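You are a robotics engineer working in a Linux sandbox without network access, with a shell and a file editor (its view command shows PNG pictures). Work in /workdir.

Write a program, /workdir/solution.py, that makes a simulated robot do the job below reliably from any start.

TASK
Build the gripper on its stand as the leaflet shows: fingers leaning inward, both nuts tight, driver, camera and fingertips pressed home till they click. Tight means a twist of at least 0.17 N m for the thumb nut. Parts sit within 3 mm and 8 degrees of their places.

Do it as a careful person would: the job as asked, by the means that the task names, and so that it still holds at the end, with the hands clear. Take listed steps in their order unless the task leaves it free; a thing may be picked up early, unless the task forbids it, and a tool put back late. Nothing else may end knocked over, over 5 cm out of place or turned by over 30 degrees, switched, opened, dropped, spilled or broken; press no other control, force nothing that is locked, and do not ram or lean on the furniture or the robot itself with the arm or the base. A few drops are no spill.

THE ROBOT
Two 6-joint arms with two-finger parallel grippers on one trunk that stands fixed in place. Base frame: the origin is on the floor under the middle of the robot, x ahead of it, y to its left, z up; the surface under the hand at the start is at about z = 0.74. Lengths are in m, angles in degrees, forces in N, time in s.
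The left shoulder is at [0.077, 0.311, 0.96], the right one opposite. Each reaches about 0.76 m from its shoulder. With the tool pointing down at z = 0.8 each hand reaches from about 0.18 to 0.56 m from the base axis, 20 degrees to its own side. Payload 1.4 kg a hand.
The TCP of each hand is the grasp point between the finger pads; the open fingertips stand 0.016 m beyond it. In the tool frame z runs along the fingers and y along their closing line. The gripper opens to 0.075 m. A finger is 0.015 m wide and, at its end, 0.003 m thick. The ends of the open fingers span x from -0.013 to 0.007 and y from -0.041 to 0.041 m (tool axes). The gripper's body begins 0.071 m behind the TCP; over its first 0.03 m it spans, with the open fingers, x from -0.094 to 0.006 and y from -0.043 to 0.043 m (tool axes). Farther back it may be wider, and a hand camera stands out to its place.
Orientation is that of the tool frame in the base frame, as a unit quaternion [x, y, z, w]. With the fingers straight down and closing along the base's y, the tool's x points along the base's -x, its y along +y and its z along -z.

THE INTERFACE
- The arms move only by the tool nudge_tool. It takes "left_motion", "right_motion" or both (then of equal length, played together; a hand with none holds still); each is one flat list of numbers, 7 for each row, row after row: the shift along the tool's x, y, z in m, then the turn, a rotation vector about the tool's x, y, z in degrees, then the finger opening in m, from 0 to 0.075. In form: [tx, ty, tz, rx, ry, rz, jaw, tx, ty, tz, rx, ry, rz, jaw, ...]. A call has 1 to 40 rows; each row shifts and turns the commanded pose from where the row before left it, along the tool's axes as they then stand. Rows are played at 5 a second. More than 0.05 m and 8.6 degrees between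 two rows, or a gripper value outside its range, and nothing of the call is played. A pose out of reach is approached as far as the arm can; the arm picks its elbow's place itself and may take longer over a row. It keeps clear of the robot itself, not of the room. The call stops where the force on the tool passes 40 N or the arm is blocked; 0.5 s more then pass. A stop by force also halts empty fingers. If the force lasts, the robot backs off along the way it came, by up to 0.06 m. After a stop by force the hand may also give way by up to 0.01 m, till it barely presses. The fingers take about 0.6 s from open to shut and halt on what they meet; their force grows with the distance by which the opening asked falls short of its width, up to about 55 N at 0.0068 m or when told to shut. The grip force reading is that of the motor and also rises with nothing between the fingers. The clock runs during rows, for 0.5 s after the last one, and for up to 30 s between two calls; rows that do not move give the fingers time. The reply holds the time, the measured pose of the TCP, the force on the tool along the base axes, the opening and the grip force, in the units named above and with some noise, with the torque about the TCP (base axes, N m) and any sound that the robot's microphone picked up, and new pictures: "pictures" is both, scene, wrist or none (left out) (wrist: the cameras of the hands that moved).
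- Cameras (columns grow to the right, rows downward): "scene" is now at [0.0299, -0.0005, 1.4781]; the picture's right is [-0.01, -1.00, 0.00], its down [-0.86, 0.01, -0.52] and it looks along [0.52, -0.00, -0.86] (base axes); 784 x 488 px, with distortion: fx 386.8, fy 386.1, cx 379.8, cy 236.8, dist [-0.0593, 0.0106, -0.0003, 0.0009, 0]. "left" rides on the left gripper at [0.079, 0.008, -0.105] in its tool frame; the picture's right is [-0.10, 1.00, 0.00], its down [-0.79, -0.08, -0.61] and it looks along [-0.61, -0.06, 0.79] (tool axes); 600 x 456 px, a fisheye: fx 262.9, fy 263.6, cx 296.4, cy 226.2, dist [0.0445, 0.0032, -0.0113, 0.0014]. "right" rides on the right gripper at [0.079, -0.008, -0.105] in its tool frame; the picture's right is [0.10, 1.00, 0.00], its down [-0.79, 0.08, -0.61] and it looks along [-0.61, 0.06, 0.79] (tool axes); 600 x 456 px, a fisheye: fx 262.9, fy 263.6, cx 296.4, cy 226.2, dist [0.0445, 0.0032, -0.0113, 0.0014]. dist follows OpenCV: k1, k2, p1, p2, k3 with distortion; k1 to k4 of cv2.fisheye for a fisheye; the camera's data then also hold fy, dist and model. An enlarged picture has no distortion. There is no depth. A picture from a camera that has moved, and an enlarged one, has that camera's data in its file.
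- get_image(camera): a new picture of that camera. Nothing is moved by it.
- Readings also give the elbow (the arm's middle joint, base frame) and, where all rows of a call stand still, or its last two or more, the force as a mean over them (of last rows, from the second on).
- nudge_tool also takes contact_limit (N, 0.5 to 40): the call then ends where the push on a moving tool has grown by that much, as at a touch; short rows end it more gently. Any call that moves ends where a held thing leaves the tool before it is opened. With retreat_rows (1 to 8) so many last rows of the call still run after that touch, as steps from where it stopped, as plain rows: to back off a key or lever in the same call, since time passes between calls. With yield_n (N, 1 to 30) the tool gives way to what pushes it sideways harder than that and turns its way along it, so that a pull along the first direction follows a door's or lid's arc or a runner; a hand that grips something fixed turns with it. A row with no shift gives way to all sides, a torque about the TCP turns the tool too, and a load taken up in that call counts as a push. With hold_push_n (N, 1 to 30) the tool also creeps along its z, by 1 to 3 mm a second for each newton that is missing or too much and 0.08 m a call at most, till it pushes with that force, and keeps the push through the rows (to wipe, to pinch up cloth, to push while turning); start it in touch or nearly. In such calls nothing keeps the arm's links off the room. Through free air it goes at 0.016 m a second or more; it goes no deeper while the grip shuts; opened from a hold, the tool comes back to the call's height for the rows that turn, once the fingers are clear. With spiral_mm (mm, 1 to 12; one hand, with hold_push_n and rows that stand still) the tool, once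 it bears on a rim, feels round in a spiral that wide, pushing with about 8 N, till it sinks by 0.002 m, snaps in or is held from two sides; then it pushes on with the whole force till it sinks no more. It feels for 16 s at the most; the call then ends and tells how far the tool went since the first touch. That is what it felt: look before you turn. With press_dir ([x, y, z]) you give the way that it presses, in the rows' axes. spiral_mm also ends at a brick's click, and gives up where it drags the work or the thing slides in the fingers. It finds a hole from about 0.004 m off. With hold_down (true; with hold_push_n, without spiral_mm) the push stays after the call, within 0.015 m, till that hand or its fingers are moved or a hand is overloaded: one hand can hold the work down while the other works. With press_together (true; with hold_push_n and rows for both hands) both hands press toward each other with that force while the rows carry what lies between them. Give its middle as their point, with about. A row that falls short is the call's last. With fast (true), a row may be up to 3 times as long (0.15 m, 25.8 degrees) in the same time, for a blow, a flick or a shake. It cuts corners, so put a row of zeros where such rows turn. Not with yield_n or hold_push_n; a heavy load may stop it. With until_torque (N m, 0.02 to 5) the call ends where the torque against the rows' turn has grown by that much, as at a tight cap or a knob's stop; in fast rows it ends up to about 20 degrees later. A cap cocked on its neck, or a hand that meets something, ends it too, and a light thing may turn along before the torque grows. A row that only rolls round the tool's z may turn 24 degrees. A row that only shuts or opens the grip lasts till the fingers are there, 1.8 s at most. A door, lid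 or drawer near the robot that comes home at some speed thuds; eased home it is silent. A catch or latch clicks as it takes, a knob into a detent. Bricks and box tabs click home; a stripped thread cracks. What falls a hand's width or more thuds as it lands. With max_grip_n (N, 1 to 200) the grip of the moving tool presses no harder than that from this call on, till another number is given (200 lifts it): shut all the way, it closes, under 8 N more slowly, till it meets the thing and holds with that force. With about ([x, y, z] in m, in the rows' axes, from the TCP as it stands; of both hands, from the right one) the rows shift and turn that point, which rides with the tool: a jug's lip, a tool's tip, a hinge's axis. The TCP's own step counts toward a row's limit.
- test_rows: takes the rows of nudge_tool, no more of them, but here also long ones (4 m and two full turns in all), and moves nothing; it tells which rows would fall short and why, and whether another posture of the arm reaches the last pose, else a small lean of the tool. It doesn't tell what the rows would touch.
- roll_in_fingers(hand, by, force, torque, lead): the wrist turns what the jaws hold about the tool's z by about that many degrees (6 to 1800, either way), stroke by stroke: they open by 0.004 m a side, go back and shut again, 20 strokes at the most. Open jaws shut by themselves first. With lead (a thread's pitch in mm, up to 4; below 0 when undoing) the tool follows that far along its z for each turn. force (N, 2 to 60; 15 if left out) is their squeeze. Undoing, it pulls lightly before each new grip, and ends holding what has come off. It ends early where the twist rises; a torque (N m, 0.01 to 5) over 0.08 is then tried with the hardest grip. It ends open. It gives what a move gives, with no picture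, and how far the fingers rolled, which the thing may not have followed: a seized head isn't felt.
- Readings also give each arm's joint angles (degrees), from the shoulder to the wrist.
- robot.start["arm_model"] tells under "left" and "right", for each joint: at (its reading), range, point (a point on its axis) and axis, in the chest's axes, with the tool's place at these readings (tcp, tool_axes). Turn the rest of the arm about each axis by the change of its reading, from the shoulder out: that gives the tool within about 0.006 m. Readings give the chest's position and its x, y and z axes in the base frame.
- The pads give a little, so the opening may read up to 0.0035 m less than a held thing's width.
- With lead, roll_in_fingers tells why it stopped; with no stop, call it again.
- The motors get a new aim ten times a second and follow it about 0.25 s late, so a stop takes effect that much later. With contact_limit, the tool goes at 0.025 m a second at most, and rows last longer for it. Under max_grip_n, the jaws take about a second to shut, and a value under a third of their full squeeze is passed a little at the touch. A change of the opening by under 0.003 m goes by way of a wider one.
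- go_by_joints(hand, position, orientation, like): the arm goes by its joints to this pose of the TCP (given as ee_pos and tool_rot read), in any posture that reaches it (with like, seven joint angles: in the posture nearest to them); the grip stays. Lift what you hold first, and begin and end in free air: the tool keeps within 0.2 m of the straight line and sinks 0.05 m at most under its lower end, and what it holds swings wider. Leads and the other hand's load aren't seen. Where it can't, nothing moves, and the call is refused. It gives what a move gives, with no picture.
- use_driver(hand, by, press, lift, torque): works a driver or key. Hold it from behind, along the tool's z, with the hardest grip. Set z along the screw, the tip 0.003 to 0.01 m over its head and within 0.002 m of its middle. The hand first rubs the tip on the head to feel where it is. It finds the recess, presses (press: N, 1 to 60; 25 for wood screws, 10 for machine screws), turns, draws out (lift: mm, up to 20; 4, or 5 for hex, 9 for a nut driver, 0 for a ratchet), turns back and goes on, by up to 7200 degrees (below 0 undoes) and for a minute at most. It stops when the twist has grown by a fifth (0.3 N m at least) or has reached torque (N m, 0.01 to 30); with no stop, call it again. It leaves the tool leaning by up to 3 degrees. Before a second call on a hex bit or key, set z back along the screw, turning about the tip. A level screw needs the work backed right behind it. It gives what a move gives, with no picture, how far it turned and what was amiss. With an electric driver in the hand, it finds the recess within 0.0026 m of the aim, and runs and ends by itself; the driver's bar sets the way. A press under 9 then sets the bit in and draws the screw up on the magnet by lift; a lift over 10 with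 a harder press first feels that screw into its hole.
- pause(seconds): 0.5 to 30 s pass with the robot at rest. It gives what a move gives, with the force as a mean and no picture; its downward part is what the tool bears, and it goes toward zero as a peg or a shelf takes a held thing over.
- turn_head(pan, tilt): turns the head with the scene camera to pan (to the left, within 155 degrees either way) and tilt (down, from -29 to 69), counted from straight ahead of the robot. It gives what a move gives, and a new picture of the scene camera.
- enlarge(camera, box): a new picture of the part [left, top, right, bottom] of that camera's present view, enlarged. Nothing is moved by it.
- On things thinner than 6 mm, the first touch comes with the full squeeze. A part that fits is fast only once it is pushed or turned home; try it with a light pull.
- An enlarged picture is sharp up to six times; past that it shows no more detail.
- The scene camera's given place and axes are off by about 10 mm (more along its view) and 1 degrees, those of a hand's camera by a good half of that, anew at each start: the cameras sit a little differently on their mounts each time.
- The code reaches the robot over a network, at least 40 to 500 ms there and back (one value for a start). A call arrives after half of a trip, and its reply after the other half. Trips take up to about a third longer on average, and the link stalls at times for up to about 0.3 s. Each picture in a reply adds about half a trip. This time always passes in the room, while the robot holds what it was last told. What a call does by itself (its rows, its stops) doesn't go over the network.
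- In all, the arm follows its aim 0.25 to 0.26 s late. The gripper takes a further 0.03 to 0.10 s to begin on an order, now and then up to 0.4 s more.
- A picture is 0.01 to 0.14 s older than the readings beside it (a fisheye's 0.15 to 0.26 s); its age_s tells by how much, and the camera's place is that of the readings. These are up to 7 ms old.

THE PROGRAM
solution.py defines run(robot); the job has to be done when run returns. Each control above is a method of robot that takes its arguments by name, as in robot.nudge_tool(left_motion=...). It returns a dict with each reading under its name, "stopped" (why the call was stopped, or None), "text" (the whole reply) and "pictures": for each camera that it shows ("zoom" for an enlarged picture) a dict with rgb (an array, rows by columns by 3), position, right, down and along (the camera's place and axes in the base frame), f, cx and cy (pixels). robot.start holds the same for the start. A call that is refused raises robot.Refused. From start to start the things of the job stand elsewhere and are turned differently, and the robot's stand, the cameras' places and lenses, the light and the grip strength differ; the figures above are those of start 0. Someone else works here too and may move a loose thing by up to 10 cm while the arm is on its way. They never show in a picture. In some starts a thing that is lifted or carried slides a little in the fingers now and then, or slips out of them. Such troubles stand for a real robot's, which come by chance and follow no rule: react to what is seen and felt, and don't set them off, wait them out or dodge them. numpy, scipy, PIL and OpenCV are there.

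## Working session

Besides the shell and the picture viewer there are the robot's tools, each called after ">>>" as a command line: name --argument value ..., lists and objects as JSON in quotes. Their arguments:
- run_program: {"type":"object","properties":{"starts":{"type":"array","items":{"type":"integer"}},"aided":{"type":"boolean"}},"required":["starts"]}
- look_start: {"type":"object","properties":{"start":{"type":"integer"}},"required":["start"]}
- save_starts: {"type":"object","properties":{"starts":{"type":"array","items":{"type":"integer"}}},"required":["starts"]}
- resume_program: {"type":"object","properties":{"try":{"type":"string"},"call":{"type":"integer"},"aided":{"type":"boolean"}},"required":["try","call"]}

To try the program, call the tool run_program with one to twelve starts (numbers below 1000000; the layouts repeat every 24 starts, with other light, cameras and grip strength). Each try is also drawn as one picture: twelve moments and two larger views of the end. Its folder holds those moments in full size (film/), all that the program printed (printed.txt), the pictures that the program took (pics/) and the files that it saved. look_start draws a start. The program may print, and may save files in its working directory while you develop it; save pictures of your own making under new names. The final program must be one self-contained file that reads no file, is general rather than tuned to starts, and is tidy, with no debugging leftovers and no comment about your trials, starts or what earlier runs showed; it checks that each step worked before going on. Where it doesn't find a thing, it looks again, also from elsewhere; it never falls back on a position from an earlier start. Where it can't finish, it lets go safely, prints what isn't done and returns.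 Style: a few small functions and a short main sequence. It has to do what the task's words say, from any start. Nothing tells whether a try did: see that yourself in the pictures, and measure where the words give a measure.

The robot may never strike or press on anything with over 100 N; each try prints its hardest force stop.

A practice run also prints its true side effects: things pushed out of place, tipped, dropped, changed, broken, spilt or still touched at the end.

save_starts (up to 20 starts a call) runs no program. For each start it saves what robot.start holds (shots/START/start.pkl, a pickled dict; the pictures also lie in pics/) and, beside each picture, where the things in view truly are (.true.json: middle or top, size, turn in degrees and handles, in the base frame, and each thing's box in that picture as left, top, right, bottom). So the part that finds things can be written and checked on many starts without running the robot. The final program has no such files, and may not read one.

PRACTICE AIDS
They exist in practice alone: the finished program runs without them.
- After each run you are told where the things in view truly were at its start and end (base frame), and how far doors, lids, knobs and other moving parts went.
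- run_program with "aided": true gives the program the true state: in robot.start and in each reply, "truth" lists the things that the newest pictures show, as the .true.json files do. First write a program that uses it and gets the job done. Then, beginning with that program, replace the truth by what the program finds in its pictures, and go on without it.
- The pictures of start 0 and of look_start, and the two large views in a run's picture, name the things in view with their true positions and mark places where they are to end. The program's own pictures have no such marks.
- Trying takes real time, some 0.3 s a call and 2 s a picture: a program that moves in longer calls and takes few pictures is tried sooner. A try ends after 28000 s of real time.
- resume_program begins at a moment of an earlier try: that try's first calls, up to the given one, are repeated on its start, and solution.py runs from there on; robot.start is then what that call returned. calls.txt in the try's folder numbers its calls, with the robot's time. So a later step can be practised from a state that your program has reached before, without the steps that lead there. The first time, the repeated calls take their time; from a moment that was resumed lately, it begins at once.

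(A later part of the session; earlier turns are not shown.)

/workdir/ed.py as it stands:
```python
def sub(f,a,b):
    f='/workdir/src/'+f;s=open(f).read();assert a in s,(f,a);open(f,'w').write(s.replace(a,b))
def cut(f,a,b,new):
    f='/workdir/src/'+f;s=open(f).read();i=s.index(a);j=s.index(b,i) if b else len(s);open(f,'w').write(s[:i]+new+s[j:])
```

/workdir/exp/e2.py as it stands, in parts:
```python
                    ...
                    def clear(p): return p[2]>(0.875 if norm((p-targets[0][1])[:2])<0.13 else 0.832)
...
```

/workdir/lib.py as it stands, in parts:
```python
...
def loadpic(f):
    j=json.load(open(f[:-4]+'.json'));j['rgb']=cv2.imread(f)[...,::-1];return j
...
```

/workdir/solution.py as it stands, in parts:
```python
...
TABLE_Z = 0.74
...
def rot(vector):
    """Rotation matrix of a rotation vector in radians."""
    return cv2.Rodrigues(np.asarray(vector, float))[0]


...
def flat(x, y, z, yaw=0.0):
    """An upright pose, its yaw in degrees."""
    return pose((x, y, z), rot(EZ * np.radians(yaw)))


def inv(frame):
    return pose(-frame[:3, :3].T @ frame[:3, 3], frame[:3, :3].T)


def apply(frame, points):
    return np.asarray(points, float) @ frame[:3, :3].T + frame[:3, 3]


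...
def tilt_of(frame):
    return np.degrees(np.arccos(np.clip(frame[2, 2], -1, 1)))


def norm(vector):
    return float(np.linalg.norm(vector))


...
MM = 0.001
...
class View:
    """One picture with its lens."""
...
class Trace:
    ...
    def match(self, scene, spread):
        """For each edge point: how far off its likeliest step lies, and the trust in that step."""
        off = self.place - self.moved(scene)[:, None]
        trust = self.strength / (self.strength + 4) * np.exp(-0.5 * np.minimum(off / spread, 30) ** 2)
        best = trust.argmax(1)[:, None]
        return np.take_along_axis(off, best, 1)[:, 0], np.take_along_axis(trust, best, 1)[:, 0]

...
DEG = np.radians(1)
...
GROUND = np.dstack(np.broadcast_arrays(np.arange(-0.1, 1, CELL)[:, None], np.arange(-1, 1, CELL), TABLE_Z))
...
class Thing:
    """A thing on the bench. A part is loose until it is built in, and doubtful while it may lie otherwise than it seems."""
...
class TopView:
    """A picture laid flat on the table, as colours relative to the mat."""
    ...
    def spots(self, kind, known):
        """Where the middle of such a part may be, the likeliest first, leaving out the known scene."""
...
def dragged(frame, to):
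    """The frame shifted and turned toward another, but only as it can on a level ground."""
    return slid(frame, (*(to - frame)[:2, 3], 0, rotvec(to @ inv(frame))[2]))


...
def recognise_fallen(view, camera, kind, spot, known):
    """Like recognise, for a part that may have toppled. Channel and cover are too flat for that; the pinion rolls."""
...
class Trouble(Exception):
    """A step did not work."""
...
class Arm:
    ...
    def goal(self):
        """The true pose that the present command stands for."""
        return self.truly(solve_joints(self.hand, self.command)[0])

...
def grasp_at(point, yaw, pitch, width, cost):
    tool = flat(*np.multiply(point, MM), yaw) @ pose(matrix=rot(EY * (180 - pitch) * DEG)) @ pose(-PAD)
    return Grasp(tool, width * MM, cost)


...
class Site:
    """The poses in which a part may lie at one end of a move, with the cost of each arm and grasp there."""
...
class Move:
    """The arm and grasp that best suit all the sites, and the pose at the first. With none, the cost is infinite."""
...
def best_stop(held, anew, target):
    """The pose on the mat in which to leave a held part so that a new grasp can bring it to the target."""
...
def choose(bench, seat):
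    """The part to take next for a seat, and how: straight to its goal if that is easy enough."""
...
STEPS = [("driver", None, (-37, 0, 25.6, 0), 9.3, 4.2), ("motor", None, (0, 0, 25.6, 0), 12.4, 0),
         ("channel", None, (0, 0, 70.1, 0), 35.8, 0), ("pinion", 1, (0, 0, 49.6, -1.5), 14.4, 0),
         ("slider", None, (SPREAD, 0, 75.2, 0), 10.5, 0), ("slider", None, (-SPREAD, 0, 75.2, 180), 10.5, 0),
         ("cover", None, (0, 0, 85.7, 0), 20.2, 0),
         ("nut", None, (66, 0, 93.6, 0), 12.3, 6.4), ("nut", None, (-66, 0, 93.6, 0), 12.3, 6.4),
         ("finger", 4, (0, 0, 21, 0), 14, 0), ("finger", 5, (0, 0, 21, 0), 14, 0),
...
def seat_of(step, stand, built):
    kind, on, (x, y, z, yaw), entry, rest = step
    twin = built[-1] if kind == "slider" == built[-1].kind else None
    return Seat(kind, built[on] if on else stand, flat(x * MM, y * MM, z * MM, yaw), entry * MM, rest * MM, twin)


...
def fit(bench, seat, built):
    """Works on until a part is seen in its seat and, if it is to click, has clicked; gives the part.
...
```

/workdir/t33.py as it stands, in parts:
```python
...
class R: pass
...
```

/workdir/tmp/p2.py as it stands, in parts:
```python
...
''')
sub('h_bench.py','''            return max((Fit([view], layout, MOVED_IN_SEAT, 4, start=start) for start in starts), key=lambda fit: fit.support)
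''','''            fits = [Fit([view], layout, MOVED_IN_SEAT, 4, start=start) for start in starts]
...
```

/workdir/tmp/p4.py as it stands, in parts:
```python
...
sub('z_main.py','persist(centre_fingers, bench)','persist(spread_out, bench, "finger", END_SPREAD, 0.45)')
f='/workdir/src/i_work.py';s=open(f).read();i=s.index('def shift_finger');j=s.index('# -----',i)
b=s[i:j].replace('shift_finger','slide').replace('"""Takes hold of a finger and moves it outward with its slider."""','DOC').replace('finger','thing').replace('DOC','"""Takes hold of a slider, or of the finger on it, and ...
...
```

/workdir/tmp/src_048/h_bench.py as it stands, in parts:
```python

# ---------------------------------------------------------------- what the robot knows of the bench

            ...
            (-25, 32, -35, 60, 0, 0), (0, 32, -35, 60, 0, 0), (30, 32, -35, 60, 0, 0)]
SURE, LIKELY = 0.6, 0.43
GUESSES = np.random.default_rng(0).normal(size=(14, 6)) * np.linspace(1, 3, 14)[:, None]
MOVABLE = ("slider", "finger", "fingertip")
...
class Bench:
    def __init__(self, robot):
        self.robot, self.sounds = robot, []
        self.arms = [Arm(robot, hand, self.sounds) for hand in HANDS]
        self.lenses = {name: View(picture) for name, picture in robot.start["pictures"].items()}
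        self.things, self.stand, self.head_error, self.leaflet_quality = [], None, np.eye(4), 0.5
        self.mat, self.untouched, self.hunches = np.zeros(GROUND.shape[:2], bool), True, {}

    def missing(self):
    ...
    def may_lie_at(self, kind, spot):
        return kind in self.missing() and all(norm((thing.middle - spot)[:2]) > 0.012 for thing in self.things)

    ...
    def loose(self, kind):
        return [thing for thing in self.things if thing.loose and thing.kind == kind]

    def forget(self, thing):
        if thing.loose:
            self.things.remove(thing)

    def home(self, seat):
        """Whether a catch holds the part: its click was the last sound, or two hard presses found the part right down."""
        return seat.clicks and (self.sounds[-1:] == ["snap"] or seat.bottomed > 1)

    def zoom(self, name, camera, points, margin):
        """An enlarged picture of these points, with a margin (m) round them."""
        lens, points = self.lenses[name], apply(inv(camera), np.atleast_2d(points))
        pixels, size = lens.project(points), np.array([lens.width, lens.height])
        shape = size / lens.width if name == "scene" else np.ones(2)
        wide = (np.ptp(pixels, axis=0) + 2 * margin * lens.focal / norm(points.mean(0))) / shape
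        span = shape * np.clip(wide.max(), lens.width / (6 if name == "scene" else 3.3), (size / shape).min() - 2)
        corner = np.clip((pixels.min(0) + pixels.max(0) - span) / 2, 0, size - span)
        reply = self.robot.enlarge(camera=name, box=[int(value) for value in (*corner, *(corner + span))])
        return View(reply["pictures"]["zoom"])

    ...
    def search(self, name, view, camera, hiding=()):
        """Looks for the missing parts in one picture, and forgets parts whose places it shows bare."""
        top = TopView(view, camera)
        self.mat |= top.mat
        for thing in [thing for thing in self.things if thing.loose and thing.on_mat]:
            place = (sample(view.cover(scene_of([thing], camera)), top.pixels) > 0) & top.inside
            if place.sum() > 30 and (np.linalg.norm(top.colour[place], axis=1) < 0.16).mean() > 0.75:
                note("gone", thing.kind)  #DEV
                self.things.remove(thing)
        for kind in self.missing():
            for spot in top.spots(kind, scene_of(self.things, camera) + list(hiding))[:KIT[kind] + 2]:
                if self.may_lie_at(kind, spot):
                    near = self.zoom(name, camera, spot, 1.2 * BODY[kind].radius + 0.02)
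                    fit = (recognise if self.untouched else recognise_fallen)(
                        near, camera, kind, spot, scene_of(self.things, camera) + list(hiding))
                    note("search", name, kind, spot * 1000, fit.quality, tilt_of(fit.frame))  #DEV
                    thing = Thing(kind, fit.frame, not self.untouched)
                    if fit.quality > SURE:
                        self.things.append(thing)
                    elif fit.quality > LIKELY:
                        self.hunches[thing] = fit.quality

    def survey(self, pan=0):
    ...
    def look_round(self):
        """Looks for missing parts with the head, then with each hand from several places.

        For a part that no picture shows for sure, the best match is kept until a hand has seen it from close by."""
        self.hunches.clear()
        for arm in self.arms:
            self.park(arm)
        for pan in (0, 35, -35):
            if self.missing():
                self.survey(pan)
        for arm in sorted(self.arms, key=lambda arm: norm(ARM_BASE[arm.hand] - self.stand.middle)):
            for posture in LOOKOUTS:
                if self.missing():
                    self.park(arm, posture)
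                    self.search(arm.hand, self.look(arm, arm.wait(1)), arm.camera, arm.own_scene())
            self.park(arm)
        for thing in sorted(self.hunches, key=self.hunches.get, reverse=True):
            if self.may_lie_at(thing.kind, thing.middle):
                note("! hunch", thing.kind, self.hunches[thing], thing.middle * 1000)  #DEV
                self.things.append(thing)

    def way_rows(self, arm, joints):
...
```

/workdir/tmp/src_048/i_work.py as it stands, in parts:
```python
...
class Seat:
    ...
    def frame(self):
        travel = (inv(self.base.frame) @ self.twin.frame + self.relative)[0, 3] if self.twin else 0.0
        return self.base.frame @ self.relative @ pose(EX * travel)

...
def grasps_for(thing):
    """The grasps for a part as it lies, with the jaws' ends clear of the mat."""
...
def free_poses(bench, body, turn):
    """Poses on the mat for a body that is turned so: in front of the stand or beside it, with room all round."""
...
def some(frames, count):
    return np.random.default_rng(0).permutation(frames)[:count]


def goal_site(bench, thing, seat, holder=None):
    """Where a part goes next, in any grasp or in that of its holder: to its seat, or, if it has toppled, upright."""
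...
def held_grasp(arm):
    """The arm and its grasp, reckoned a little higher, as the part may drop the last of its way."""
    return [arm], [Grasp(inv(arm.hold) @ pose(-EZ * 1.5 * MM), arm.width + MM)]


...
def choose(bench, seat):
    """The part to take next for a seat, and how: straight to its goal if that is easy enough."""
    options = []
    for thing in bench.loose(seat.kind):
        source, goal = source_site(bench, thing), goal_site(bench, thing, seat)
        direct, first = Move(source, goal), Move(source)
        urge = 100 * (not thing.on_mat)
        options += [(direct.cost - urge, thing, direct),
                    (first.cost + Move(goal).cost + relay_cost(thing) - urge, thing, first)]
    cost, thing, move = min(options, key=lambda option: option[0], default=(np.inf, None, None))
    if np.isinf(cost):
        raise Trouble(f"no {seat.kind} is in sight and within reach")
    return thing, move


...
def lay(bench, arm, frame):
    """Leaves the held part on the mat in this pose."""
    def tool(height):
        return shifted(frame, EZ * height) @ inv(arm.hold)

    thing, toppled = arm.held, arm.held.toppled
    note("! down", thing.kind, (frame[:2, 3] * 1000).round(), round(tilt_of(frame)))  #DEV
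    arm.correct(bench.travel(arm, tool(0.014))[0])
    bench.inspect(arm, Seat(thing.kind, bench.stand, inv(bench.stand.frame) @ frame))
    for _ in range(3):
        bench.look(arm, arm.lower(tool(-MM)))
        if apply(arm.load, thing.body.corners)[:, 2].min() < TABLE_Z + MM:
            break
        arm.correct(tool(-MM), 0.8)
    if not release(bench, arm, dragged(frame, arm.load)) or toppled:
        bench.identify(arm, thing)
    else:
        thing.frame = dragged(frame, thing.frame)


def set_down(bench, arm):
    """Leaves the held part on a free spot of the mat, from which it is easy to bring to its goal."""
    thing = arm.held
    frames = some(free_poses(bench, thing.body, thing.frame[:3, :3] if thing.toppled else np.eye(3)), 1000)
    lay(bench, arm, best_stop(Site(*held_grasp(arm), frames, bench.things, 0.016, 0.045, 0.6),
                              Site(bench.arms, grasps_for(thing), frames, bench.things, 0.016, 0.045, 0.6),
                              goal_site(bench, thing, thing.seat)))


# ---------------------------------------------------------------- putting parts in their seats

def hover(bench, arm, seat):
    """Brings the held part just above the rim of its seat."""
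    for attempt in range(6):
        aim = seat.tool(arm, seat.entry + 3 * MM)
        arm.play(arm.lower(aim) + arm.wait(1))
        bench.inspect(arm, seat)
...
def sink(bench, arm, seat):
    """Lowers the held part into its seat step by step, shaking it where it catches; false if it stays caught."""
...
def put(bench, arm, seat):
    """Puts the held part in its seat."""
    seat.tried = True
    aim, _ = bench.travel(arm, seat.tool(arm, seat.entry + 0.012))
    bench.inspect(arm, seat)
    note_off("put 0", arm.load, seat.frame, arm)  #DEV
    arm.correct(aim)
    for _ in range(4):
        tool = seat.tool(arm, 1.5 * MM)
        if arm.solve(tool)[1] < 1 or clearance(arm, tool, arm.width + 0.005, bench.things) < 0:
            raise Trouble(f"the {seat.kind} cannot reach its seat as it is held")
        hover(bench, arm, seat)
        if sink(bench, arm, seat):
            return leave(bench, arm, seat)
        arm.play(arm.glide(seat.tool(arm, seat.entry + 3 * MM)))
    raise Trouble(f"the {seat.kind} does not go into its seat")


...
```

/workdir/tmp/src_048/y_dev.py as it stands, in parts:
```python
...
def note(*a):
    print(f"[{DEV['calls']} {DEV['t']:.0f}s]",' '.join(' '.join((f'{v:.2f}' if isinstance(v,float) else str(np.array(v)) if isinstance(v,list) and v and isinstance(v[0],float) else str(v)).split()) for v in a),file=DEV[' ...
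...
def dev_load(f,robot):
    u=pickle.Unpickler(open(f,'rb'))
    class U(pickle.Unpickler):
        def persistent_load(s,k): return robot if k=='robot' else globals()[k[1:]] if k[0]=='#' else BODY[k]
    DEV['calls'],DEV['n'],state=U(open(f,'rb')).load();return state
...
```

View /workdir/tmp/m159.png

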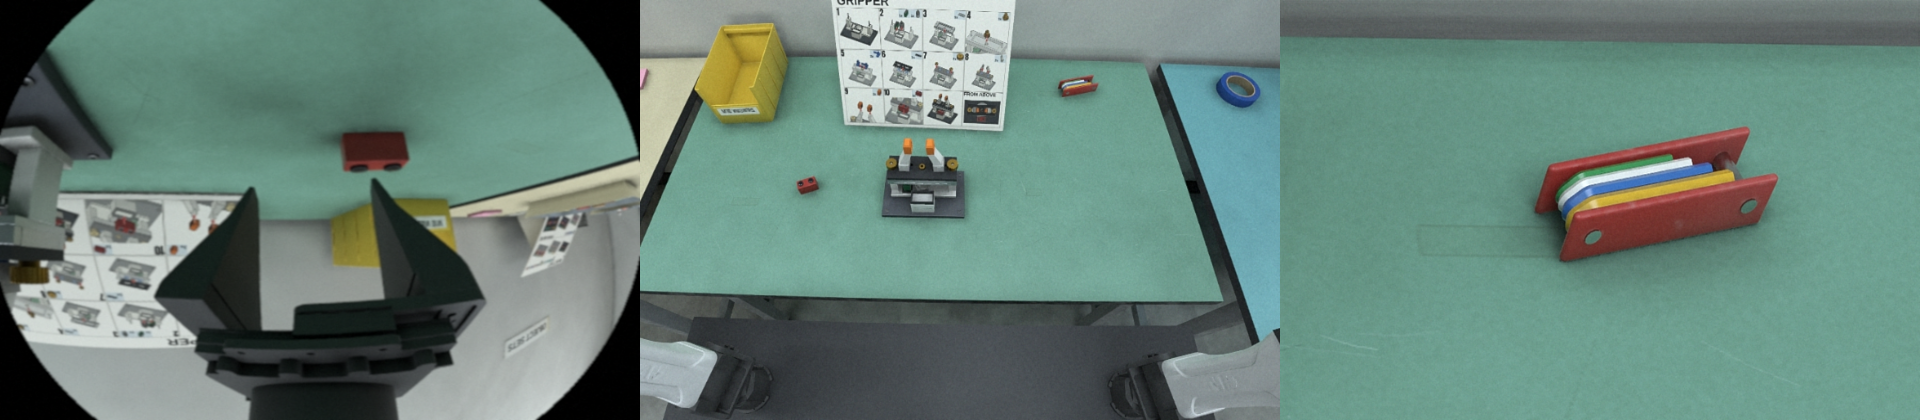

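```bash
cd /workdir && python - <<'E'
exec(open('ed.py').read())
sub('h_bench.py','SURE, LIKELY = 0.6, 0.43\n','CERTAIN, SURE, LIKELY = 0.8, 0.6, 0.43\n')
sub('h_bench.py','''        self.mat, self.untouched, self.hunches = np.zeros(GROUND.shape[:2], bool), True, {}
''','''        self.mat, self.untouched, self.matches, self.forgotten = np.zeros(GROUND.shape[:2], bool), True, {}, []
''')
sub('h_bench.py','''        if thing.loose:
            self.things.remove(thing)
''','''        if thing.loose:
            self.things.remove(thing)
            self.forgotten.append(thing)

    def consider(self, thing, quality):
        """Notes a match for a missing part. It counts for less where one has come to nothing before."""
        misled = any(old.kind == thing.kind and norm(old.middle - thing.middle) < 0.04 for old in self.forgotten)
        self.matches[thing] = quality - misled * (SURE - LIKELY)

    def accept(self, least):
        """Takes the best of the matches above this quality for the missing parts."""
        for thing, quality in sorted(self.matches.items(), key=lambda match: -match[1]):
            if quality > least:
                del self.matches[thing]
                if self.may_lie_at(thing.kind, thing.middle):
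                    self.things.append(thing)
''')
sub('h_bench.py','''                    thing = Thing(kind, fit.frame, not self.untouched)
                    if fit.quality > SURE:
                        self.things.append(thing)
                    elif fit.quality > LIKELY:
                        self.hunches[thing] = fit.quality
''','''                    self.consider(Thing(kind, fit.frame, not self.untouched), fit.quality)
                    self.accept(CERTAIN)
            self.accept(SURE)
''')
sub('h_bench.py','self.hunches.clear()','self.matches.clear()')
sub('h_bench.py','''        for thing in sorted(self.hunches, key=self.hunches.get, reverse=True):
            if self.may_lie_at(thing.kind, thing.middle):
                note("! hunch", thing.kind, self.hunches[thing], thing.middle * 1000)  #DEV
                self.things.append(thing)
''','''        self.accept(LIKELY)
''')
sub('i_work.py','''    if np.isinf(cost):
        raise Trouble(f"no {seat.kind} is in sight''','''    if np.isinf(cost):
        for thing in bench.loose(seat.kind):
            bench.forget(thing)
        raise Trouble(f"no {seat.kind} is in sight''')
sub('i_work.py','''    """Puts the held part in its seat."""''','''    """Puts the held part in its seat. One that stops just short of the bottom is left to drop there."""''')
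sub('i_work.py','''    for _ in range(4):
        tool = seat.tool(arm, 1.5 * MM)''','''    for drop in np.arange(1, 5) * (seat.entry - seat.rest) / 8:
        tool = seat.tool(arm, 1.5 * MM)''')
sub('i_work.py','''        if sink(bench, arm, seat):''','''        if sink(bench, arm, seat) or (arm.load - seat.frame)[2, 3] < seat.rest + drop:''')
cut('i_work.py','def set_down','# ------------------------------------------------------','''def set_down(bench, arm):
    """Leaves the held part on a free spot of the mat, from which it is easy to bring to its goal.

    If it has swung too far in the jaws to be laid flat, it is set down on an edge."""
    thing = arm.held
    turn = thing.frame[:3, :3] if thing.toppled else np.eye(3)
    for slope in (0, 15, -15, 30, -30, 45, -45):
        frames = some(free_poses(bench, thing.body, turn @ rot(arm.hold[1, :3] * slope * DEG)), 1000)
        held = Site(*held_grasp(arm), frames, bench.things, 0.016, 0.045, 0.6)
        if np.isfinite(Move(held).cost):
            break
    lay(bench, arm, best_stop(held, Site(bench.arms, grasps_for(thing), frames, bench.things, 0.016, 0.045, 0.6),
                              goal_site(bench, thing, thing.seat)))


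''')
sub('i_work.py','''    thing, toppled = arm.held, arm.held.toppled
''','''    thing, unsteady = arm.held, arm.held.toppled or tilt_of(frame) > 5
''')
sub('i_work.py','dragged(frame, arm.load)) or toppled:','dragged(frame, arm.load)) or unsteady:')
E
cat ed.py; ./mk.sh final; diff tmp/final_048.py solution.py | tail -50; python tmp/lint.py | cut -c1-200; cat > t63.py <<'E'
exec(open('t33.py').read().split("if __name__")[0])
v=View(loadpic('runs/048_start159/pics/654_scene.png'));z=View(loadpic('runs/048_start159/pics/655_zoom.png'))
for s in TopView(v,v.told).spots('camera',[])[:3]:
    f=recognise_fallen(z if s[0]>.8 else v,v.told,'camera',s,[]);print(s,f.quality,f.support,tilt_of(f.frame))
f=sorted(glob.glob('runs/038_start14*/ck_6_*'))[0];b,built=dev_load(f,R());b.matches,b.forgotten={},[]
seat=seat_of(STEPS[6],b.stand,built);th=b.loose('cover')[0];b.things.remove(th);th.seat=seat;arm=b.arms[0]
def lay(bench,arm,frame): print('lay',frame[:3,3],tilt_of(frame),tilt_of(-(frame@inv(arm.hold))),apply(frame,th.body.corners)[:,2].min())
for p in (28,50,62,75):
    t=time.time();arm.held,arm.hold,arm.width=th,inv(grasp_at((0,0,8),0,p,56,0).tool),.055;set_down(b,arm);print(p,time.time()-t)
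E
python t63.py
```

```text
def sub(f,a,b):
    f='/workdir/src/'+f;s=open(f).read();assert a in s,(f,a);open(f,'w').write(s.replace(a,b))
def cut(f,a,b,new):
    f='/workdir/src/'+f;s=open(f).read();i=s.index(a);j=s.index(b,i) if b else len(s);open(f,'w').write(s[:i]+new+s[j:])
2168 solution.py
<         self.hunches.clear()
---
>         self.matches.clear()
1509,1511c1521
<         for thing in sorted(self.hunches, key=self.hunches.get, reverse=True):
<             if self.may_lie_at(thing.kind, thing.middle):
<                 self.things.append(thing)
---
>         self.accept(LIKELY)
1664a1675,1676
>         for thing in bench.loose(seat.kind):
>             bench.forget(thing)
1765c1777
<     thing, toppled = arm.held, arm.held.toppled
---
>     thing, unsteady = arm.held, arm.held.toppled or tilt_of(frame) > 5
1773c1785
<     if not release(bench, arm, dragged(frame, arm.load)) or toppled:
---
>     if not release(bench, arm, dragged(frame, arm.load)) or unsteady:
1780c1792,1794
<     """Leaves the held part on a free spot of the mat, from which it is easy to bring to its goal."""
---
>     """Leaves the held part on a free spot of the mat, from which it is easy to bring to its goal.
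> 
>     If it has swung too far in the jaws to be laid flat, it is set down on an edge."""
1782,1784c1796,1802
<     frames = some(free_poses(bench, thing.body, thing.frame[:3, :3] if thing.toppled else np.eye(3)), 1000)
<     lay(bench, arm, best_stop(Site(*held_grasp(arm), frames, bench.things, 0.016, 0.045, 0.6),
<                               Site(bench.arms, grasps_for(thing), frames, bench.things, 0.016, 0.045, 0.6),
---
>     turn = thing.frame[:3, :3] if thing.toppled else np.eye(3)
>     for slope in (0, 15, -15, 30, -30, 45, -45):
>         frames = some(free_poses(bench, thing.body, turn @ rot(arm.hold[1, :3] * slope * DEG)), 1000)
>         held = Site(*held_grasp(arm), frames, bench.things, 0.016, 0.045, 0.6)
>         if np.isfinite(Move(held).cost):
>             break
>     lay(bench, arm, best_stop(held, Site(bench.arms, grasps_for(thing), frames, bench.things, 0.016, 0.045, 0.6),
1858c1876
<     """Puts the held part in its seat."""
---
>     """Puts the held part in its seat. One that stops just short of the bottom is left to drop there."""
1863c1881
<     for _ in range(4):
---
>     for drop in np.arange(1, 5) * (seat.entry - seat.rest) / 8:
1868c1886
<         if sink(bench, arm, seat):
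---
>         if sink(bench, arm, seat) or (arm.load - seat.frame)[2, 3] < seat.rest + drop:
unused top ['run']
unused attrs []
undefined ['trouble']
long []
comments ["# The elbow's room counts for less: nearly straight it is unsteady, and folded up it makes friction read as a great force.", '# The turn in degrees after which a part looks the same; 0 for 
[(20, '__init__'), (20, 'fit_part'), (20, 'recognise'), (21, 'get_bearings'), (21, 'reach_for'), (21, 'stroke'), (25, 'find_way'), (25, 'fit')]
[ 0.8  -0.34  0.75] 0.7966101694915254 20.450000000000006 148.10920819815428
[0.5  0.34 0.75] 0.927710843373494 39.64999999999999 1.9090959104164224e-06
[ 0.82 -0.39  0.75] 0.5172413793103449 13.650000000000002 148.10920819815428
lay [0.34 0.16 0.74] 0.0 27.999999999999996 0.74
28 1.242687702178955
lay [0.38 0.08 0.76] 14.999999999999996 35.000000000000014 0.74
50 1.3845491409301758
lay [0.34 0.2  0.76] 14.999999999999996 46.99999999999999 0.74
62 1.4940268993377686
lay [ 0.34 -0.04  0.78] 29.999999999999993 45.0 0.74
75 1.583116054534912
```

```bash
cd /workdir && python - <<'E'
exec(open('ed.py').read())
sub('h_bench.py','CERTAIN, SURE, LIKELY = 0.8, 0.6, 0.43\n','SURE, LIKELY = 0.6, 0.43\n')
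sub('h_bench.py','''It counts for less where one has come to nothing before."""''','''It is never a sure one where an earlier match came to nothing."""''')
sub('h_bench.py','norm(old.middle - thing.middle) < 0.04','norm(old.middle - thing.middle) < 0.03')
sub('h_bench.py','quality - misled * (SURE - LIKELY)','LIKELY + (quality - LIKELY) / 4 if misled else quality')
sub('h_bench.py','''                    self.accept(CERTAIN)
''','''                    if self.untouched:
                        self.accept(SURE)
''')
E
./mk.sh final; python tmp/lint.py | cut -c1-200; cat > t64.py <<'E'
exec(open('t33.py').read().split("if __name__")[0])
v=View(loadpic('runs/048_start159/pics/654_scene.png'));z=View(loadpic('runs/048_start159/pics/655_zoom.png'))
f=sorted(glob.glob('runs/038_start14*/ck_13_*'))[0];b,built=dev_load(f,R());b.matches,b.forgotten={},[]
T=flat(.5,.055,TABLE_Z,-90)@inv(b.stand.frame)
for t in b.things: t.frame=T@t.frame
b.things=[t for t in b.things if t.kind not in('camera','bin')]
b.zoom=lambda name,cam,s,m: z if s[0]>.75 else v
b.search('scene',v,v.told);print([(t.middle,t.doubtful) for t in b.loose('camera')],b.matches)
b.forget(b.loose('camera')[0]);b.search('scene',v,v.told);print([(t.middle,t.doubtful) for t in b.loose('camera')],b.matches)
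seat=seat_of(STEPS[13],b.stand,built)
try: print(choose(b,seat))
except Trouble as e: print(e)
b.matches.clear();b.search('scene',v,v.told);print([(t.middle,t.doubtful) for t in b.loose('camera')],b.matches);b.accept(LIKELY);print([(t.middle,t.doubtful) for t in b.loose('camera')]);print(choose(b,seat)[1].cost)
E
python t64.py; cp solution.py tmp/final_049.py; rm -rf tmp/src_049; cp -r src tmp/src_049
```

```text
2169 solution.py
unused top ['run']
unused attrs []
undefined ['trouble']
long []
comments ["# The elbow's room counts for less: nearly straight it is unsteady, and folded up it makes friction read as a great force.", '# The turn in degrees after which a part looks the same; 0 for 
[(20, '__init__'), (20, 'fit_part'), (20, 'recognise'), (21, 'get_bearings'), (21, 'reach_for'), (21, 'stroke'), (25, 'find_way'), (25, 'fit')]
[495 0s] search scene camera [ 796.87 -335.36 750.04] 0.63 103.54
[495 0s] search scene camera [496.03 340.29 750.04] 0.93 0.00
[495 0s] search scene camera [ 816.6 -394.55 750.04] 0.52 148.11
[(array([0.49, 0.34, 0.75]), True)] {<__main__.Thing object at 0x7fe00156e210>: np.float64(0.5172413793103449)}
[495 0s] search scene camera [ 796.87 -335.36 750.04] 0.63 103.54
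[495 0s] search scene camera [496.03 340.29 750.04] 0.93 0.00
[495 0s] search scene camera [ 816.6 -394.55 750.04] 0.52 148.11
[(array([ 0.79, -0.33,  0.75]), True)] {<__main__.Thing object at 0x7fe00156e210>: np.float64(0.5172413793103449), <__main__.Thing object at 0x7fe003a1a2a0>: np.float64(0.5544277108433735), <__main__.Thing object at 0x7fe003a1a960>: np.float64(0.5172413793103449)}
no camera is in sight and within reach
[495 0s] search scene camera [ 796.87 -335.36 750.04] 0.63 103.54
[495 0s] search scene camera [496.03 340.29 750.04] 0.93 0.00
[495 0s] search scene camera [ 816.6 -394.55 750.04] 0.52 148.11
[] {<__main__.Thing object at 0x7fe003a1a0f0>: np.float64(0.48026699029126213), <__main__.Thing object at 0x7fe003a1a3c0>: np.float64(0.5544277108433735), <__main__.Thing object at 0x7fe003a1a8d0>: np.float64(0.5172413793103449)}
[(array([0.49, 0.34, 0.75]), True)]
3.3023112956159353
```

>>> run_program --starts '[183,188,192,196,174,175,176,177,178,179]'

```text
start 183: the program ran to its end; ended at 1950 s after 734 calls; force stops 0; side effects: none; picture: runs/049_start183/film.png
truly, at the start (base frame, m): gear motor middle [0.409, 0.206, 0.772], turned 122.0 degrees; guide channel middle [0.326, 0.416, 0.748], turned -35.0 degrees; pinion middle [0.493, 0.204, 0.751], turned -78.0 degrees; slotted cover middle [0.343, -0.245, 0.744], turned 168.0 degrees; toothed slider middle [0.333, 0.048, 0.757], turned 179.0 degrees; gripper finger middle [0.532, -0.335, 0.774], turned -23.0 degrees; toothed slider middle [0.547, 0.428, 0.757], turned 155.0 degrees; gripper finger middle [0.433, -0.161, 0.774], turned 39.0 degrees; motor driver middle [0.346, 0.125, 0.756], turned -16.0 degrees; thumb nut middle [0.618, 0.066, 0.747],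 turned -71.0 degrees; rubber fingertip middle [0.306, -0.04, 0.753], turned -80.0 degrees; thumb nut middle [0.555, -0.402, 0.747], turned -60.0 degrees; rubber fingertip middle [0.483, -0.095, 0.753], turned 57.0 degrees; palm camera middle [0.463, 0.272, 0.754], turned 114.0 degrees
truly, at the end (base frame, m): gear motor middle [0.485, 0.05, 0.798], turned 60.0 degrees; guide channel middle [0.485, 0.05, 0.818], turned -90.0 degrees; pinion middle [0.485, 0.05, 0.826], turned 40.0 degrees; slotted cover middle [0.485, 0.051, 0.83], turned 90.0 degrees; toothed slider middle [0.485, 0.033, 0.833], turned -90.0 degrees; gripper finger middle [0.486, 0.02, 0.87], turned -90.0 degrees; toothed slider middle [0.485, 0.068, 0.833], turned 89.0 degrees; gripper finger middle [0.486, 0.081, 0.87], turned 89.0 degrees; motor driver middle [0.485, 0.087, 0.783], turned -90.0 degrees; thumb nut middle [0.485, 0.116, 0.841], turned -143.0 degrees; rubber fingertip middle [0.486, 0.03, 0.903], turned -92.0 degrees; thumb nut middle [0.485, -0.016, 0.841], turned -66.0 degrees; rubber fingertip middle [0.486, 0.071, 0.903], turned 89.0 degrees; palm camera middle [0.439, 0.05, 0.799], turned 90.0 degrees
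The gripper is built.

start 188: the program ran to its end; ended at 2077 s after 670 calls; force stops 0; side effects: none; picture: runs/049_start188/film.png
truly, at the start (base frame, m): gear motor middle [0.343, 0.206, 0.772], turned 106.0 degrees; guide channel middle [0.413, 0.32, 0.748], turned -174.0 degrees; pinion middle [0.584, 0.126, 0.751], turned -78.0 degrees; slotted cover middle [0.322, -0.142, 0.744], turned -115.0 degrees; toothed slider middle [0.653, 0.287, 0.757], turned -91.0 degrees; gripper finger middle [0.653, -0.072, 0.774], turned -156.0 degrees; toothed slider middle [0.53, 0.235, 0.757], turned 36.0 degrees; gripper finger middle [0.531, -0.325, 0.774], turned -163.0 degrees; motor driver middle [0.296, 0.062, 0.756], turned -10.0 degrees; thumb nut middle [0.554, 0.012, 0.747], turned -81.0 degrees; rubber fingertip middle [0.597, -0.052, 0.753], turned 28.0 degrees; thumb nut middle [0.582, -0.098, 0.747], turned 61.0 degrees; rubber fingertip middle [0.438, -0.18, 0.753], turned 75.0 degrees; palm camera middle [0.479, 0.432, 0.754], turned -13.0 degrees
truly, at the end (base frame, m): gear motor middle [0.485, 0.0, 0.798], turned 6.0 degrees; guide channel middle [0.485, 0.0, 0.818], turned 90.0 degrees; pinion middle [0.485, 0.0, 0.826], turned -98.0 degrees; slotted cover middle [0.486, 0.0, 0.83], turned -90.0 degrees; toothed slider middle [0.486, -0.019, 0.833], turned -90.0 degrees; gripper finger middle [0.486, 0.031, 0.87], turned 88.0 degrees; gripper finger middle [0.486, -0.032, 0.87], turned -90.0 degrees; motor driver middle [0.485, 0.037, 0.783], turned -90.0 degrees; thumb nut middle [0.485, -0.066, 0.841], turned 106.0 degrees; rubber fingertip middle [0.486, 0.021, 0.903], turned 88.0 degrees; thumb nut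 middle [0.485, 0.066, 0.841], turned 20.0 degrees; rubber fingertip middle [0.486, -0.021, 0.903], turned 89.0 degrees; palm camera middle [0.439, 0.0, 0.799], turned -91.0 degrees
The gripper is built.

start 192: the program ran to its end; ended at 1919 s after 718 calls; force stops 0; side effects: none; picture: runs/049_start192/film.png
truly, at the start (base frame, m): gear motor middle [0.664, 0.273, 0.772], turned 158.0 degrees; guide channel middle [0.423, 0.511, 0.748], turned -128.0 degrees; pinion middle [0.714, 0.276, 0.751], turned 86.0 degrees; slotted cover middle [0.408, -0.27, 0.744], turned -122.0 degrees; toothed slider middle [0.416, -0.042, 0.757], turned -105.0 degrees; gripper finger middle [0.626, 0.002, 0.774], turned -11.0 degrees; toothed slider middle [0.414, 0.276, 0.757], turned -69.0 degrees; gripper finger middle [0.548, -0.194, 0.774], turned 81.0 degrees; motor driver middle [0.778, 0.337, 0.756], turned -62.0 degrees; thumb nut middle [0.305, -0.227, 0.747], turned -98.0 degrees; rubber fingertip middle [0.325, -0.055, 0.753], turned -108.0 degrees; thumb nut middle [0.354, 0.17, 0.747], turned 103.0 degrees; rubber fingertip middle [0.474, -0.152, 0.753], turned -136.0 degrees; palm camera middle [0.613, 0.176, 0.754], turned 26.0 degrees
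truly, at the end (base frame, m): gear motor middle [0.535, 0.051, 0.798], turned 79.0 degrees; guide channel middle [0.535, 0.05, 0.818], turned 90.0 degrees; pinion middle [0.535, 0.05, 0.826], turned 80.0 degrees; slotted cover middle [0.535, 0.05, 0.83], turned -90.0 degrees; toothed slider middle [0.535, 0.032, 0.833], turned -90.0 degrees; gripper finger middle [0.536, 0.018, 0.87], turned -90.0 degrees; toothed slider middle [0.535, 0.068, 0.833], turned 90.0 degrees; gripper finger middle [0.535, 0.081, 0.87], turned 90.0 degrees; motor driver middle [0.535, 0.087, 0.783], turned 90.0 degrees; thumb nut middle [0.535, 0.116, 0.841], turned -157.0 degrees; rubber fingertip middle [0.535, 0.071, 0.903], turned -92.0 degrees; thumb nut middle [0.535, -0.016, 0.841], turned 35.0 degrees; rubber fingertip middle [0.536, 0.028, 0.903], turned -91.0 degrees; palm camera middle [0.489, 0.05, 0.799], turned 90.0 degrees
The gripper is built.

start 196: the program ran to its end; ended at 1654 s after 600 calls; force stops 0; side effects: none; picture: runs/049_start196/film.png
truly, at the start (base frame, m): gear motor middle [0.358, 0.201, 0.772], turned 129.0 degrees; guide channel middle [0.16, 0.492, 0.748], turned -92.0 degrees; pinion middle [0.255, 0.725, 0.751], turned -59.0 degrees; slotted cover middle [0.519, 0.088, 0.744], turned 173.0 degrees; toothed slider middle [0.247, 0.403, 0.757], turned -45.0 degrees; gripper finger middle [0.298, 0.346, 0.774], turned -106.0 degrees; toothed slider middle [0.316, 0.601, 0.757], turned 25.0 degrees; gripper finger middle [0.541, 0.448, 0.774], turned 35.0 degrees; motor driver middle [0.433, 0.246, 0.756], turned -29.0 degrees; thumb nut middle [0.498, 0.471, 0.747], turned 129.0 degrees; rubber fingertip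 middle [0.281, 0.25, 0.753], turned 68.0 degrees; thumb nut middle [0.551, 0.264, 0.747], turned -150.0 degrees; rubber fingertip middle [0.541, 0.384, 0.753], turned 57.0 degrees; palm camera middle [0.115, 0.626, 0.754], turned 25.0 degrees; leaflet middle [0.515, 0.692, 0.873], turned -43.0 degrees
truly, at the end (base frame, m): gear motor middle [0.414, 0.414, 0.798], turned 81.0 degrees; guide channel middle [0.414, 0.413, 0.818], turned -45.0 degrees; pinion middle [0.414, 0.413, 0.826], turned -91.0 degrees; slotted cover middle [0.414, 0.413, 0.83], turned 135.0 degrees; toothed slider middle [0.402, 0.426, 0.833], turned 134.0 degrees; gripper finger middle [0.437, 0.391, 0.87], turned -45.0 degrees; toothed slider middle [0.427, 0.4, 0.833], turned -45.0 degrees; gripper finger middle [0.392, 0.436, 0.87], turned 134.0 degrees; motor driver middle [0.387, 0.44, 0.783], turned -45.0 degrees; thumb nut middle [0.46, 0.367, 0.841], turned 90.0 degrees; rubber fingertip middle [0.399, 0.429, 0.903], turned -46.0 degrees; thumb nut middle [0.367, 0.46, 0.841], turned 167.0 degrees; rubber fingertip middle [0.429, 0.399, 0.903], turned -46.0 degrees; palm camera middle [0.381, 0.381, 0.799], turned -45.0 degrees
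trouble: the channel is not where it was
The gripper is built.

start 174: the program ran to its end; ended at 1843 s after 695 calls; force stops 0; side effects: none; picture: runs/049_start174/film.png
truly, at the start (base frame, m): gear motor middle [0.294, 0.178, 0.772], turned -70.0 degrees; guide channel middle [0.378, 0.324, 0.748], turned -69.0 degrees; pinion middle [0.651, -0.131, 0.751], turned 48.0 degrees; slotted cover middle [0.446, -0.461, 0.744], turned 91.0 degrees; toothed slider middle [0.504, 0.197, 0.757], turned -173.0 degrees; gripper finger middle [0.55, -0.176, 0.774], turned -14.0 degrees; toothed slider middle [0.631, 0.161, 0.757], turned -136.0 degrees; gripper finger middle [0.531, -0.276, 0.774], turned 92.0 degrees; motor driver middle [0.545, 0.327, 0.756], turned -155.0 degrees; thumb nut middle [0.401, 0.078, 0.747], turned 65.0 degrees; rubber fingertip middle [0.571, -0.098, 0.753], turned -125.0 degrees; thumb nut middle [0.451, -0.204, 0.747], turned 20.0 degrees; rubber fingertip middle [0.583, -0.329, 0.753], turned 61.0 degrees; palm camera middle [0.628, -0.061, 0.754], turned -99.0 degrees
truly, at the end (base frame, m): gear motor middle [0.485, -0.05, 0.798], turned -125.0 degrees; guide channel middle [0.485, -0.05, 0.818], turned -90.0 degrees; pinion middle [0.485, -0.05, 0.826], turned 82.0 degrees; slotted cover middle [0.485, -0.05, 0.83], turned -90.0 degrees; toothed slider middle [0.486, -0.068, 0.833], turned -90.0 degrees; gripper finger middle [0.486, -0.019, 0.87], turned 89.0 degrees; gripper finger middle [0.486, -0.081, 0.87], turned -90.0 degrees; motor driver middle [0.485, -0.013, 0.783], turned 90.0 degrees; thumb nut middle [0.485, 0.016, 0.841], turned -49.0 degrees; rubber fingertip middle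 [0.486, -0.029, 0.903], turned -91.0 degrees; thumb nut middle [0.485, -0.116, 0.841], turned -107.0 degrees; rubber fingertip middle [0.486, -0.071, 0.903], turned 89.0 degrees; palm camera middle [0.439, -0.05, 0.799], turned -90.0 degrees
The gripper is built.

start 175: the program ran to its end; ended at 1784 s after 647 calls; force stops 0; side effects: none; picture: runs/049_start175/film.png
truly, at the start (base frame, m): gear motor middle [0.553, -0.027, 0.772], turned -155.0 degrees; guide channel middle [0.283, 0.405, 0.748], turned -65.0 degrees; pinion middle [0.584, 0.165, 0.751], turned 81.0 degrees; slotted cover middle [0.378, -0.437, 0.744], turned -50.0 degrees; toothed slider middle [0.253, 0.031, 0.757], turned 73.0 degrees; gripper finger middle [0.282, -0.217, 0.774], turned 76.0 degrees; toothed slider middle [0.417, 0.349, 0.757], turned -159.0 degrees; gripper finger middle [0.334, -0.256, 0.774], turned 144.0 degrees; motor driver middle [0.321, 0.155, 0.756], turned -131.0 degrees; thumb nut middle [0.322, 0.023, 0.747], turned -102.0 degrees; rubber fingertip middle [0.236, -0.097, 0.753], turned 76.0 degrees; thumb nut middle [0.415, 0.09, 0.747], turned -67.0 degrees; rubber fingertip middle [0.298, -0.076, 0.753], turned 180.0 degrees; palm camera middle [0.39, 0.142, 0.754], turned -144.0 degrees
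truly, at the end (base frame, m): gear motor middle [0.435, -0.05, 0.798], turned -81.0 degrees; guide channel middle [0.435, -0.05, 0.818], turned 90.0 degrees; pinion middle [0.435, -0.05, 0.826], turned 8.0 degrees; slotted cover middle [0.435, -0.05, 0.83], turned 90.0 degrees; toothed slider middle [0.435, -0.068, 0.833], turned -91.0 degrees; gripper finger middle [0.436, -0.019, 0.87], turned 89.0 degrees; gripper finger middle [0.435, -0.081, 0.87], turned -91.0 degrees; motor driver middle [0.435, -0.013, 0.783], turned -90.0 degrees; thumb nut middle [0.435, -0.116, 0.841], turned -159.0 degrees; rubber fingertip middle [0.436, -0.029, 0.903], turned 88.0 degrees; thumb nut middle [0.435, 0.016, 0.841], turned -37.0 degrees; rubber fingertip middle [0.436, -0.07, 0.903], turned 89.0 degrees; palm camera middle [0.389, -0.05, 0.799], turned -90.0 degrees
trouble: the pinion is not where it was
The gripper is built.

start 176: the program ran to its end; ended at 2095 s after 747 calls; force stops 1, the hardest at 48 N; side effects: none; picture: runs/049_start176/film.png
truly, at the start (base frame, m): gear motor middle [0.538, 0.316, 0.772], turned -111.0 degrees; guide channel middle [0.376, 0.284, 0.748], turned -21.0 degrees; pinion middle [0.595, 0.053, 0.751], turned -94.0 degrees; slotted cover middle [0.311, -0.4, 0.744], turned 98.0 degrees; toothed slider middle [0.371, 0.123, 0.757], turned 18.0 degrees; gripper finger middle [0.512, -0.304, 0.774], turned 172.0 degrees; toothed slider middle [0.292, 0.401, 0.757], turned -95.0 degrees; gripper finger middle [0.332, -0.219, 0.774], turned 145.0 degrees; motor driver middle [0.664, 0.132, 0.756], turned -32.0 degrees; thumb nut middle [0.526, -0.233, 0.747], turned -167.0 degrees; rubber fingertip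 middle [0.391, -0.461, 0.753], turned -46.0 degrees; thumb nut middle [0.586, -0.085, 0.747], turned -137.0 degrees; rubber fingertip middle [0.605, -0.198, 0.753], turned -110.0 degrees; palm camera middle [0.478, 0.173, 0.754], turned -104.0 degrees
truly, at the end (base frame, m): gear motor middle [0.485, -0.05, 0.798], turned -173.0 degrees; guide channel middle [0.485, -0.05, 0.818], turned -90.0 degrees; pinion middle [0.485, -0.05, 0.826], turned -99.0 degrees; slotted cover middle [0.485, -0.05, 0.83], turned -90.0 degrees; toothed slider middle [0.485, -0.068, 0.833], turned -90.0 degrees; gripper finger middle [0.485, -0.081, 0.87], turned -90.0 degrees; gripper finger middle [0.485, -0.019, 0.87], turned 90.0 degrees; motor driver middle [0.485, -0.013, 0.783], turned 90.0 degrees; thumb nut middle [0.485, -0.116, 0.841], turned 170.0 degrees; rubber fingertip middle [0.485, -0.071, 0.903], turned -90.0 degrees; thumb nut middle [0.485, 0.016, 0.841], turned 109.0 degrees; rubber fingertip middle [0.485, -0.029, 0.903], turned -91.0 degrees; palm camera middle [0.439, -0.05, 0.799], turned 90.0 degrees
trouble: stopped in row 7 (left hand): the force on the tool passed its limit at 48 N (the readings are from after the stop); the commanded pose is now the measured one
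trouble: the camera does not go into its seat
The gripper is built.

start 177: the program ran to its end; ended at 1840 s after 598 calls; force stops 0; side effects: none; picture: runs/049_start177/film.png
truly, at the start (base frame, m): gear motor middle [0.564, 0.199, 0.772], turned -116.0 degrees; guide channel middle [0.32, 0.366, 0.748], turned -8.0 degrees; pinion middle [0.599, -0.051, 0.751], turned 91.0 degrees; slotted cover middle [0.416, -0.454, 0.744], turned -73.0 degrees; toothed slider middle [0.323, 0.177, 0.757], turned 158.0 degrees; gripper finger middle [0.525, -0.114, 0.774], turned -61.0 degrees; toothed slider middle [0.323, 0.079, 0.757], turned -88.0 degrees; gripper finger middle [0.285, -0.361, 0.774], turned -146.0 degrees; motor driver middle [0.331, 0.265, 0.756], turned -94.0 degrees; thumb nut middle [0.256, -0.204, 0.747], turned -7.0 degrees; rubber fingertip middle [0.372, -0.257, 0.753], turned 99.0 degrees; thumb nut middle [0.394, 0.058, 0.747], turned -1.0 degrees; rubber fingertip middle [0.504, -0.247, 0.753], turned 61.0 degrees; palm camera middle [0.313, -0.116, 0.754], turned -130.0 degrees; leaflet middle [0.74, -0.171, 0.873], turned -93.0 degrees
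truly, at the end (base frame, m): gear motor middle [0.435, -0.1, 0.798], turned -159.0 degrees; guide channel middle [0.435, -0.1, 0.818], turned -90.0 degrees; pinion middle [0.435, -0.101, 0.826], turned 155.0 degrees; slotted cover middle [0.435, -0.1, 0.83], turned 90.0 degrees; gripper finger middle [0.435, -0.068, 0.87], turned 88.0 degrees; toothed slider middle [0.435, -0.118, 0.833], turned -90.0 degrees; gripper finger middle [0.435, -0.131, 0.87], turned -90.0 degrees; motor driver middle [0.435, -0.063, 0.783], turned 90.0 degrees; thumb nut middle [0.435, -0.034, 0.841], turned 11.0 degrees; rubber fingertip middle [0.435, -0.077, 0.903], turned -92.0 degrees; thumb nut middle [0.435, -0.166, 0.841], turned -100.0 degrees; rubber fingertip middle [0.435, -0.121, 0.903], turned 90.0 degrees; palm camera middle [0.389, -0.1, 0.799], turned -89.0 degrees
The gripper is built.

start 178: the program ran to its end; ended at 1924 s after 649 calls; force stops 0; side effects: none; picture: runs/049_start178/film.png
truly, at the start (base frame, m): gear motor middle [0.339, 0.053, 0.772], turned -79.0 degrees; guide channel middle [0.342, 0.196, 0.748], turned -87.0 degrees; pinion middle [0.275, 0.063, 0.751], turned -54.0 degrees; slotted cover middle [0.324, -0.096, 0.744], turned 64.0 degrees; toothed slider middle [0.421, 0.157, 0.757], turned -9.0 degrees; gripper finger middle [0.511, -0.375, 0.774], turned -124.0 degrees; toothed slider middle [0.431, 0.376, 0.757], turned 57.0 degrees; gripper finger middle [0.334, -0.437, 0.774], turned 97.0 degrees; motor driver middle [0.33, 0.324, 0.756], turned -29.0 degrees; thumb nut middle [0.611, -0.033, 0.747], turned 67.0 degrees; rubber fingertip middle [0.563, -0.293, 0.753], turned 64.0 degrees; thumb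 nut middle [0.434, -0.236, 0.747], turned 42.0 degrees; rubber fingertip middle [0.298, -0.238, 0.753], turned -142.0 degrees; palm camera middle [0.52, 0.101, 0.754], turned 16.0 degrees
truly, at the end (base frame, m): gear motor middle [0.485, -0.1, 0.798], turned -124.0 degrees; guide channel middle [0.485, -0.099, 0.818], turned -90.0 degrees; pinion middle [0.485, -0.1, 0.826], turned 2.0 degrees; slotted cover middle [0.485, -0.1, 0.83], turned 90.0 degrees; toothed slider middle [0.486, -0.118, 0.833], turned -90.0 degrees; gripper finger middle [0.486, -0.069, 0.87], turned 89.0 degrees; gripper finger middle [0.486, -0.131, 0.87], turned -90.0 degrees; motor driver middle [0.485, -0.063, 0.783], turned -90.0 degrees; thumb nut middle [0.485, -0.034, 0.841], turned -56.0 degrees; rubber fingertip middle [0.486, -0.121, 0.903], turned 89.0 degrees; thumb nut middle [0.485, -0.166, 0.841], turned -73.0 degrees; rubber fingertip middle [0.486, -0.079, 0.903], turned -91.0 degrees; palm camera middle [0.439, -0.1, 0.799], turned 90.0 degrees
trouble: the grip missed the nut
trouble: the grip missed the nut
The gripper is built.

start 179: the program ran to its end; ended at 1975 s after 717 calls; force stops 0; side effects: none; picture: runs/049_start179/film.png
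truly, at the start (base frame, m): gear motor middle [0.342, 0.156, 0.772], turned -70.0 degrees; guide channel middle [0.479, 0.228, 0.748], turned -45.0 degrees; pinion middle [0.363, -0.07, 0.751], turned -2.0 degrees; slotted cover middle [0.391, -0.304, 0.744], turned 33.0 degrees; toothed slider middle [0.524, 0.361, 0.757], turned 136.0 degrees; gripper finger middle [0.569, -0.268, 0.774], turned 96.0 degrees; toothed slider middle [0.384, 0.024, 0.757], turned -80.0 degrees; gripper finger middle [0.544, -0.359, 0.774], turned 68.0 degrees; motor driver middle [0.587, 0.049, 0.756], turned 137.0 degrees; thumb nut middle [0.634, -0.103, 0.747], turned -81.0 degrees; rubber fingertip middle [0.635, -0.063, 0.753], turned 81.0 degrees; thumb nut middle [0.407, -0.122, 0.747], turned 73.0 degrees; rubber fingertip middle [0.556, -0.431, 0.753], turned 128.0 degrees; palm camera middle [0.318, 0.034, 0.754], turned 147.0 degrees
truly, at the end (base frame, m): gear motor middle [0.535, -0.1, 0.798], turned -81.0 degrees; guide channel middle [0.535, -0.1, 0.818], turned -90.0 degrees; pinion middle [0.535, -0.1, 0.826], turned -31.0 degrees; slotted cover middle [0.535, -0.1, 0.83], turned -90.0 degrees; toothed slider middle [0.535, -0.082, 0.833], turned 89.0 degrees; gripper finger middle [0.536, -0.069, 0.87], turned 89.0 degrees; toothed slider middle [0.536, -0.118, 0.833], turned -91.0 degrees; gripper finger middle [0.536, -0.131, 0.87], turned -91.0 degrees; motor driver middle [0.535, -0.063, 0.783], turned 90.0 degrees; thumb nut middle [0.535, -0.034, 0.841], turned -166.0 degrees; rubber fingertip middle [0.536, -0.079, 0.903], turned -91.0 degrees; thumb nut middle [0.535, -0.166, 0.841], turned -96.0 degrees; rubber fingertip middle [0.536, -0.121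, 0.903], turned 89.0 degrees; palm camera middle [0.489, -0.1, 0.799], turned 89.0 degrees
The gripper is built.
```

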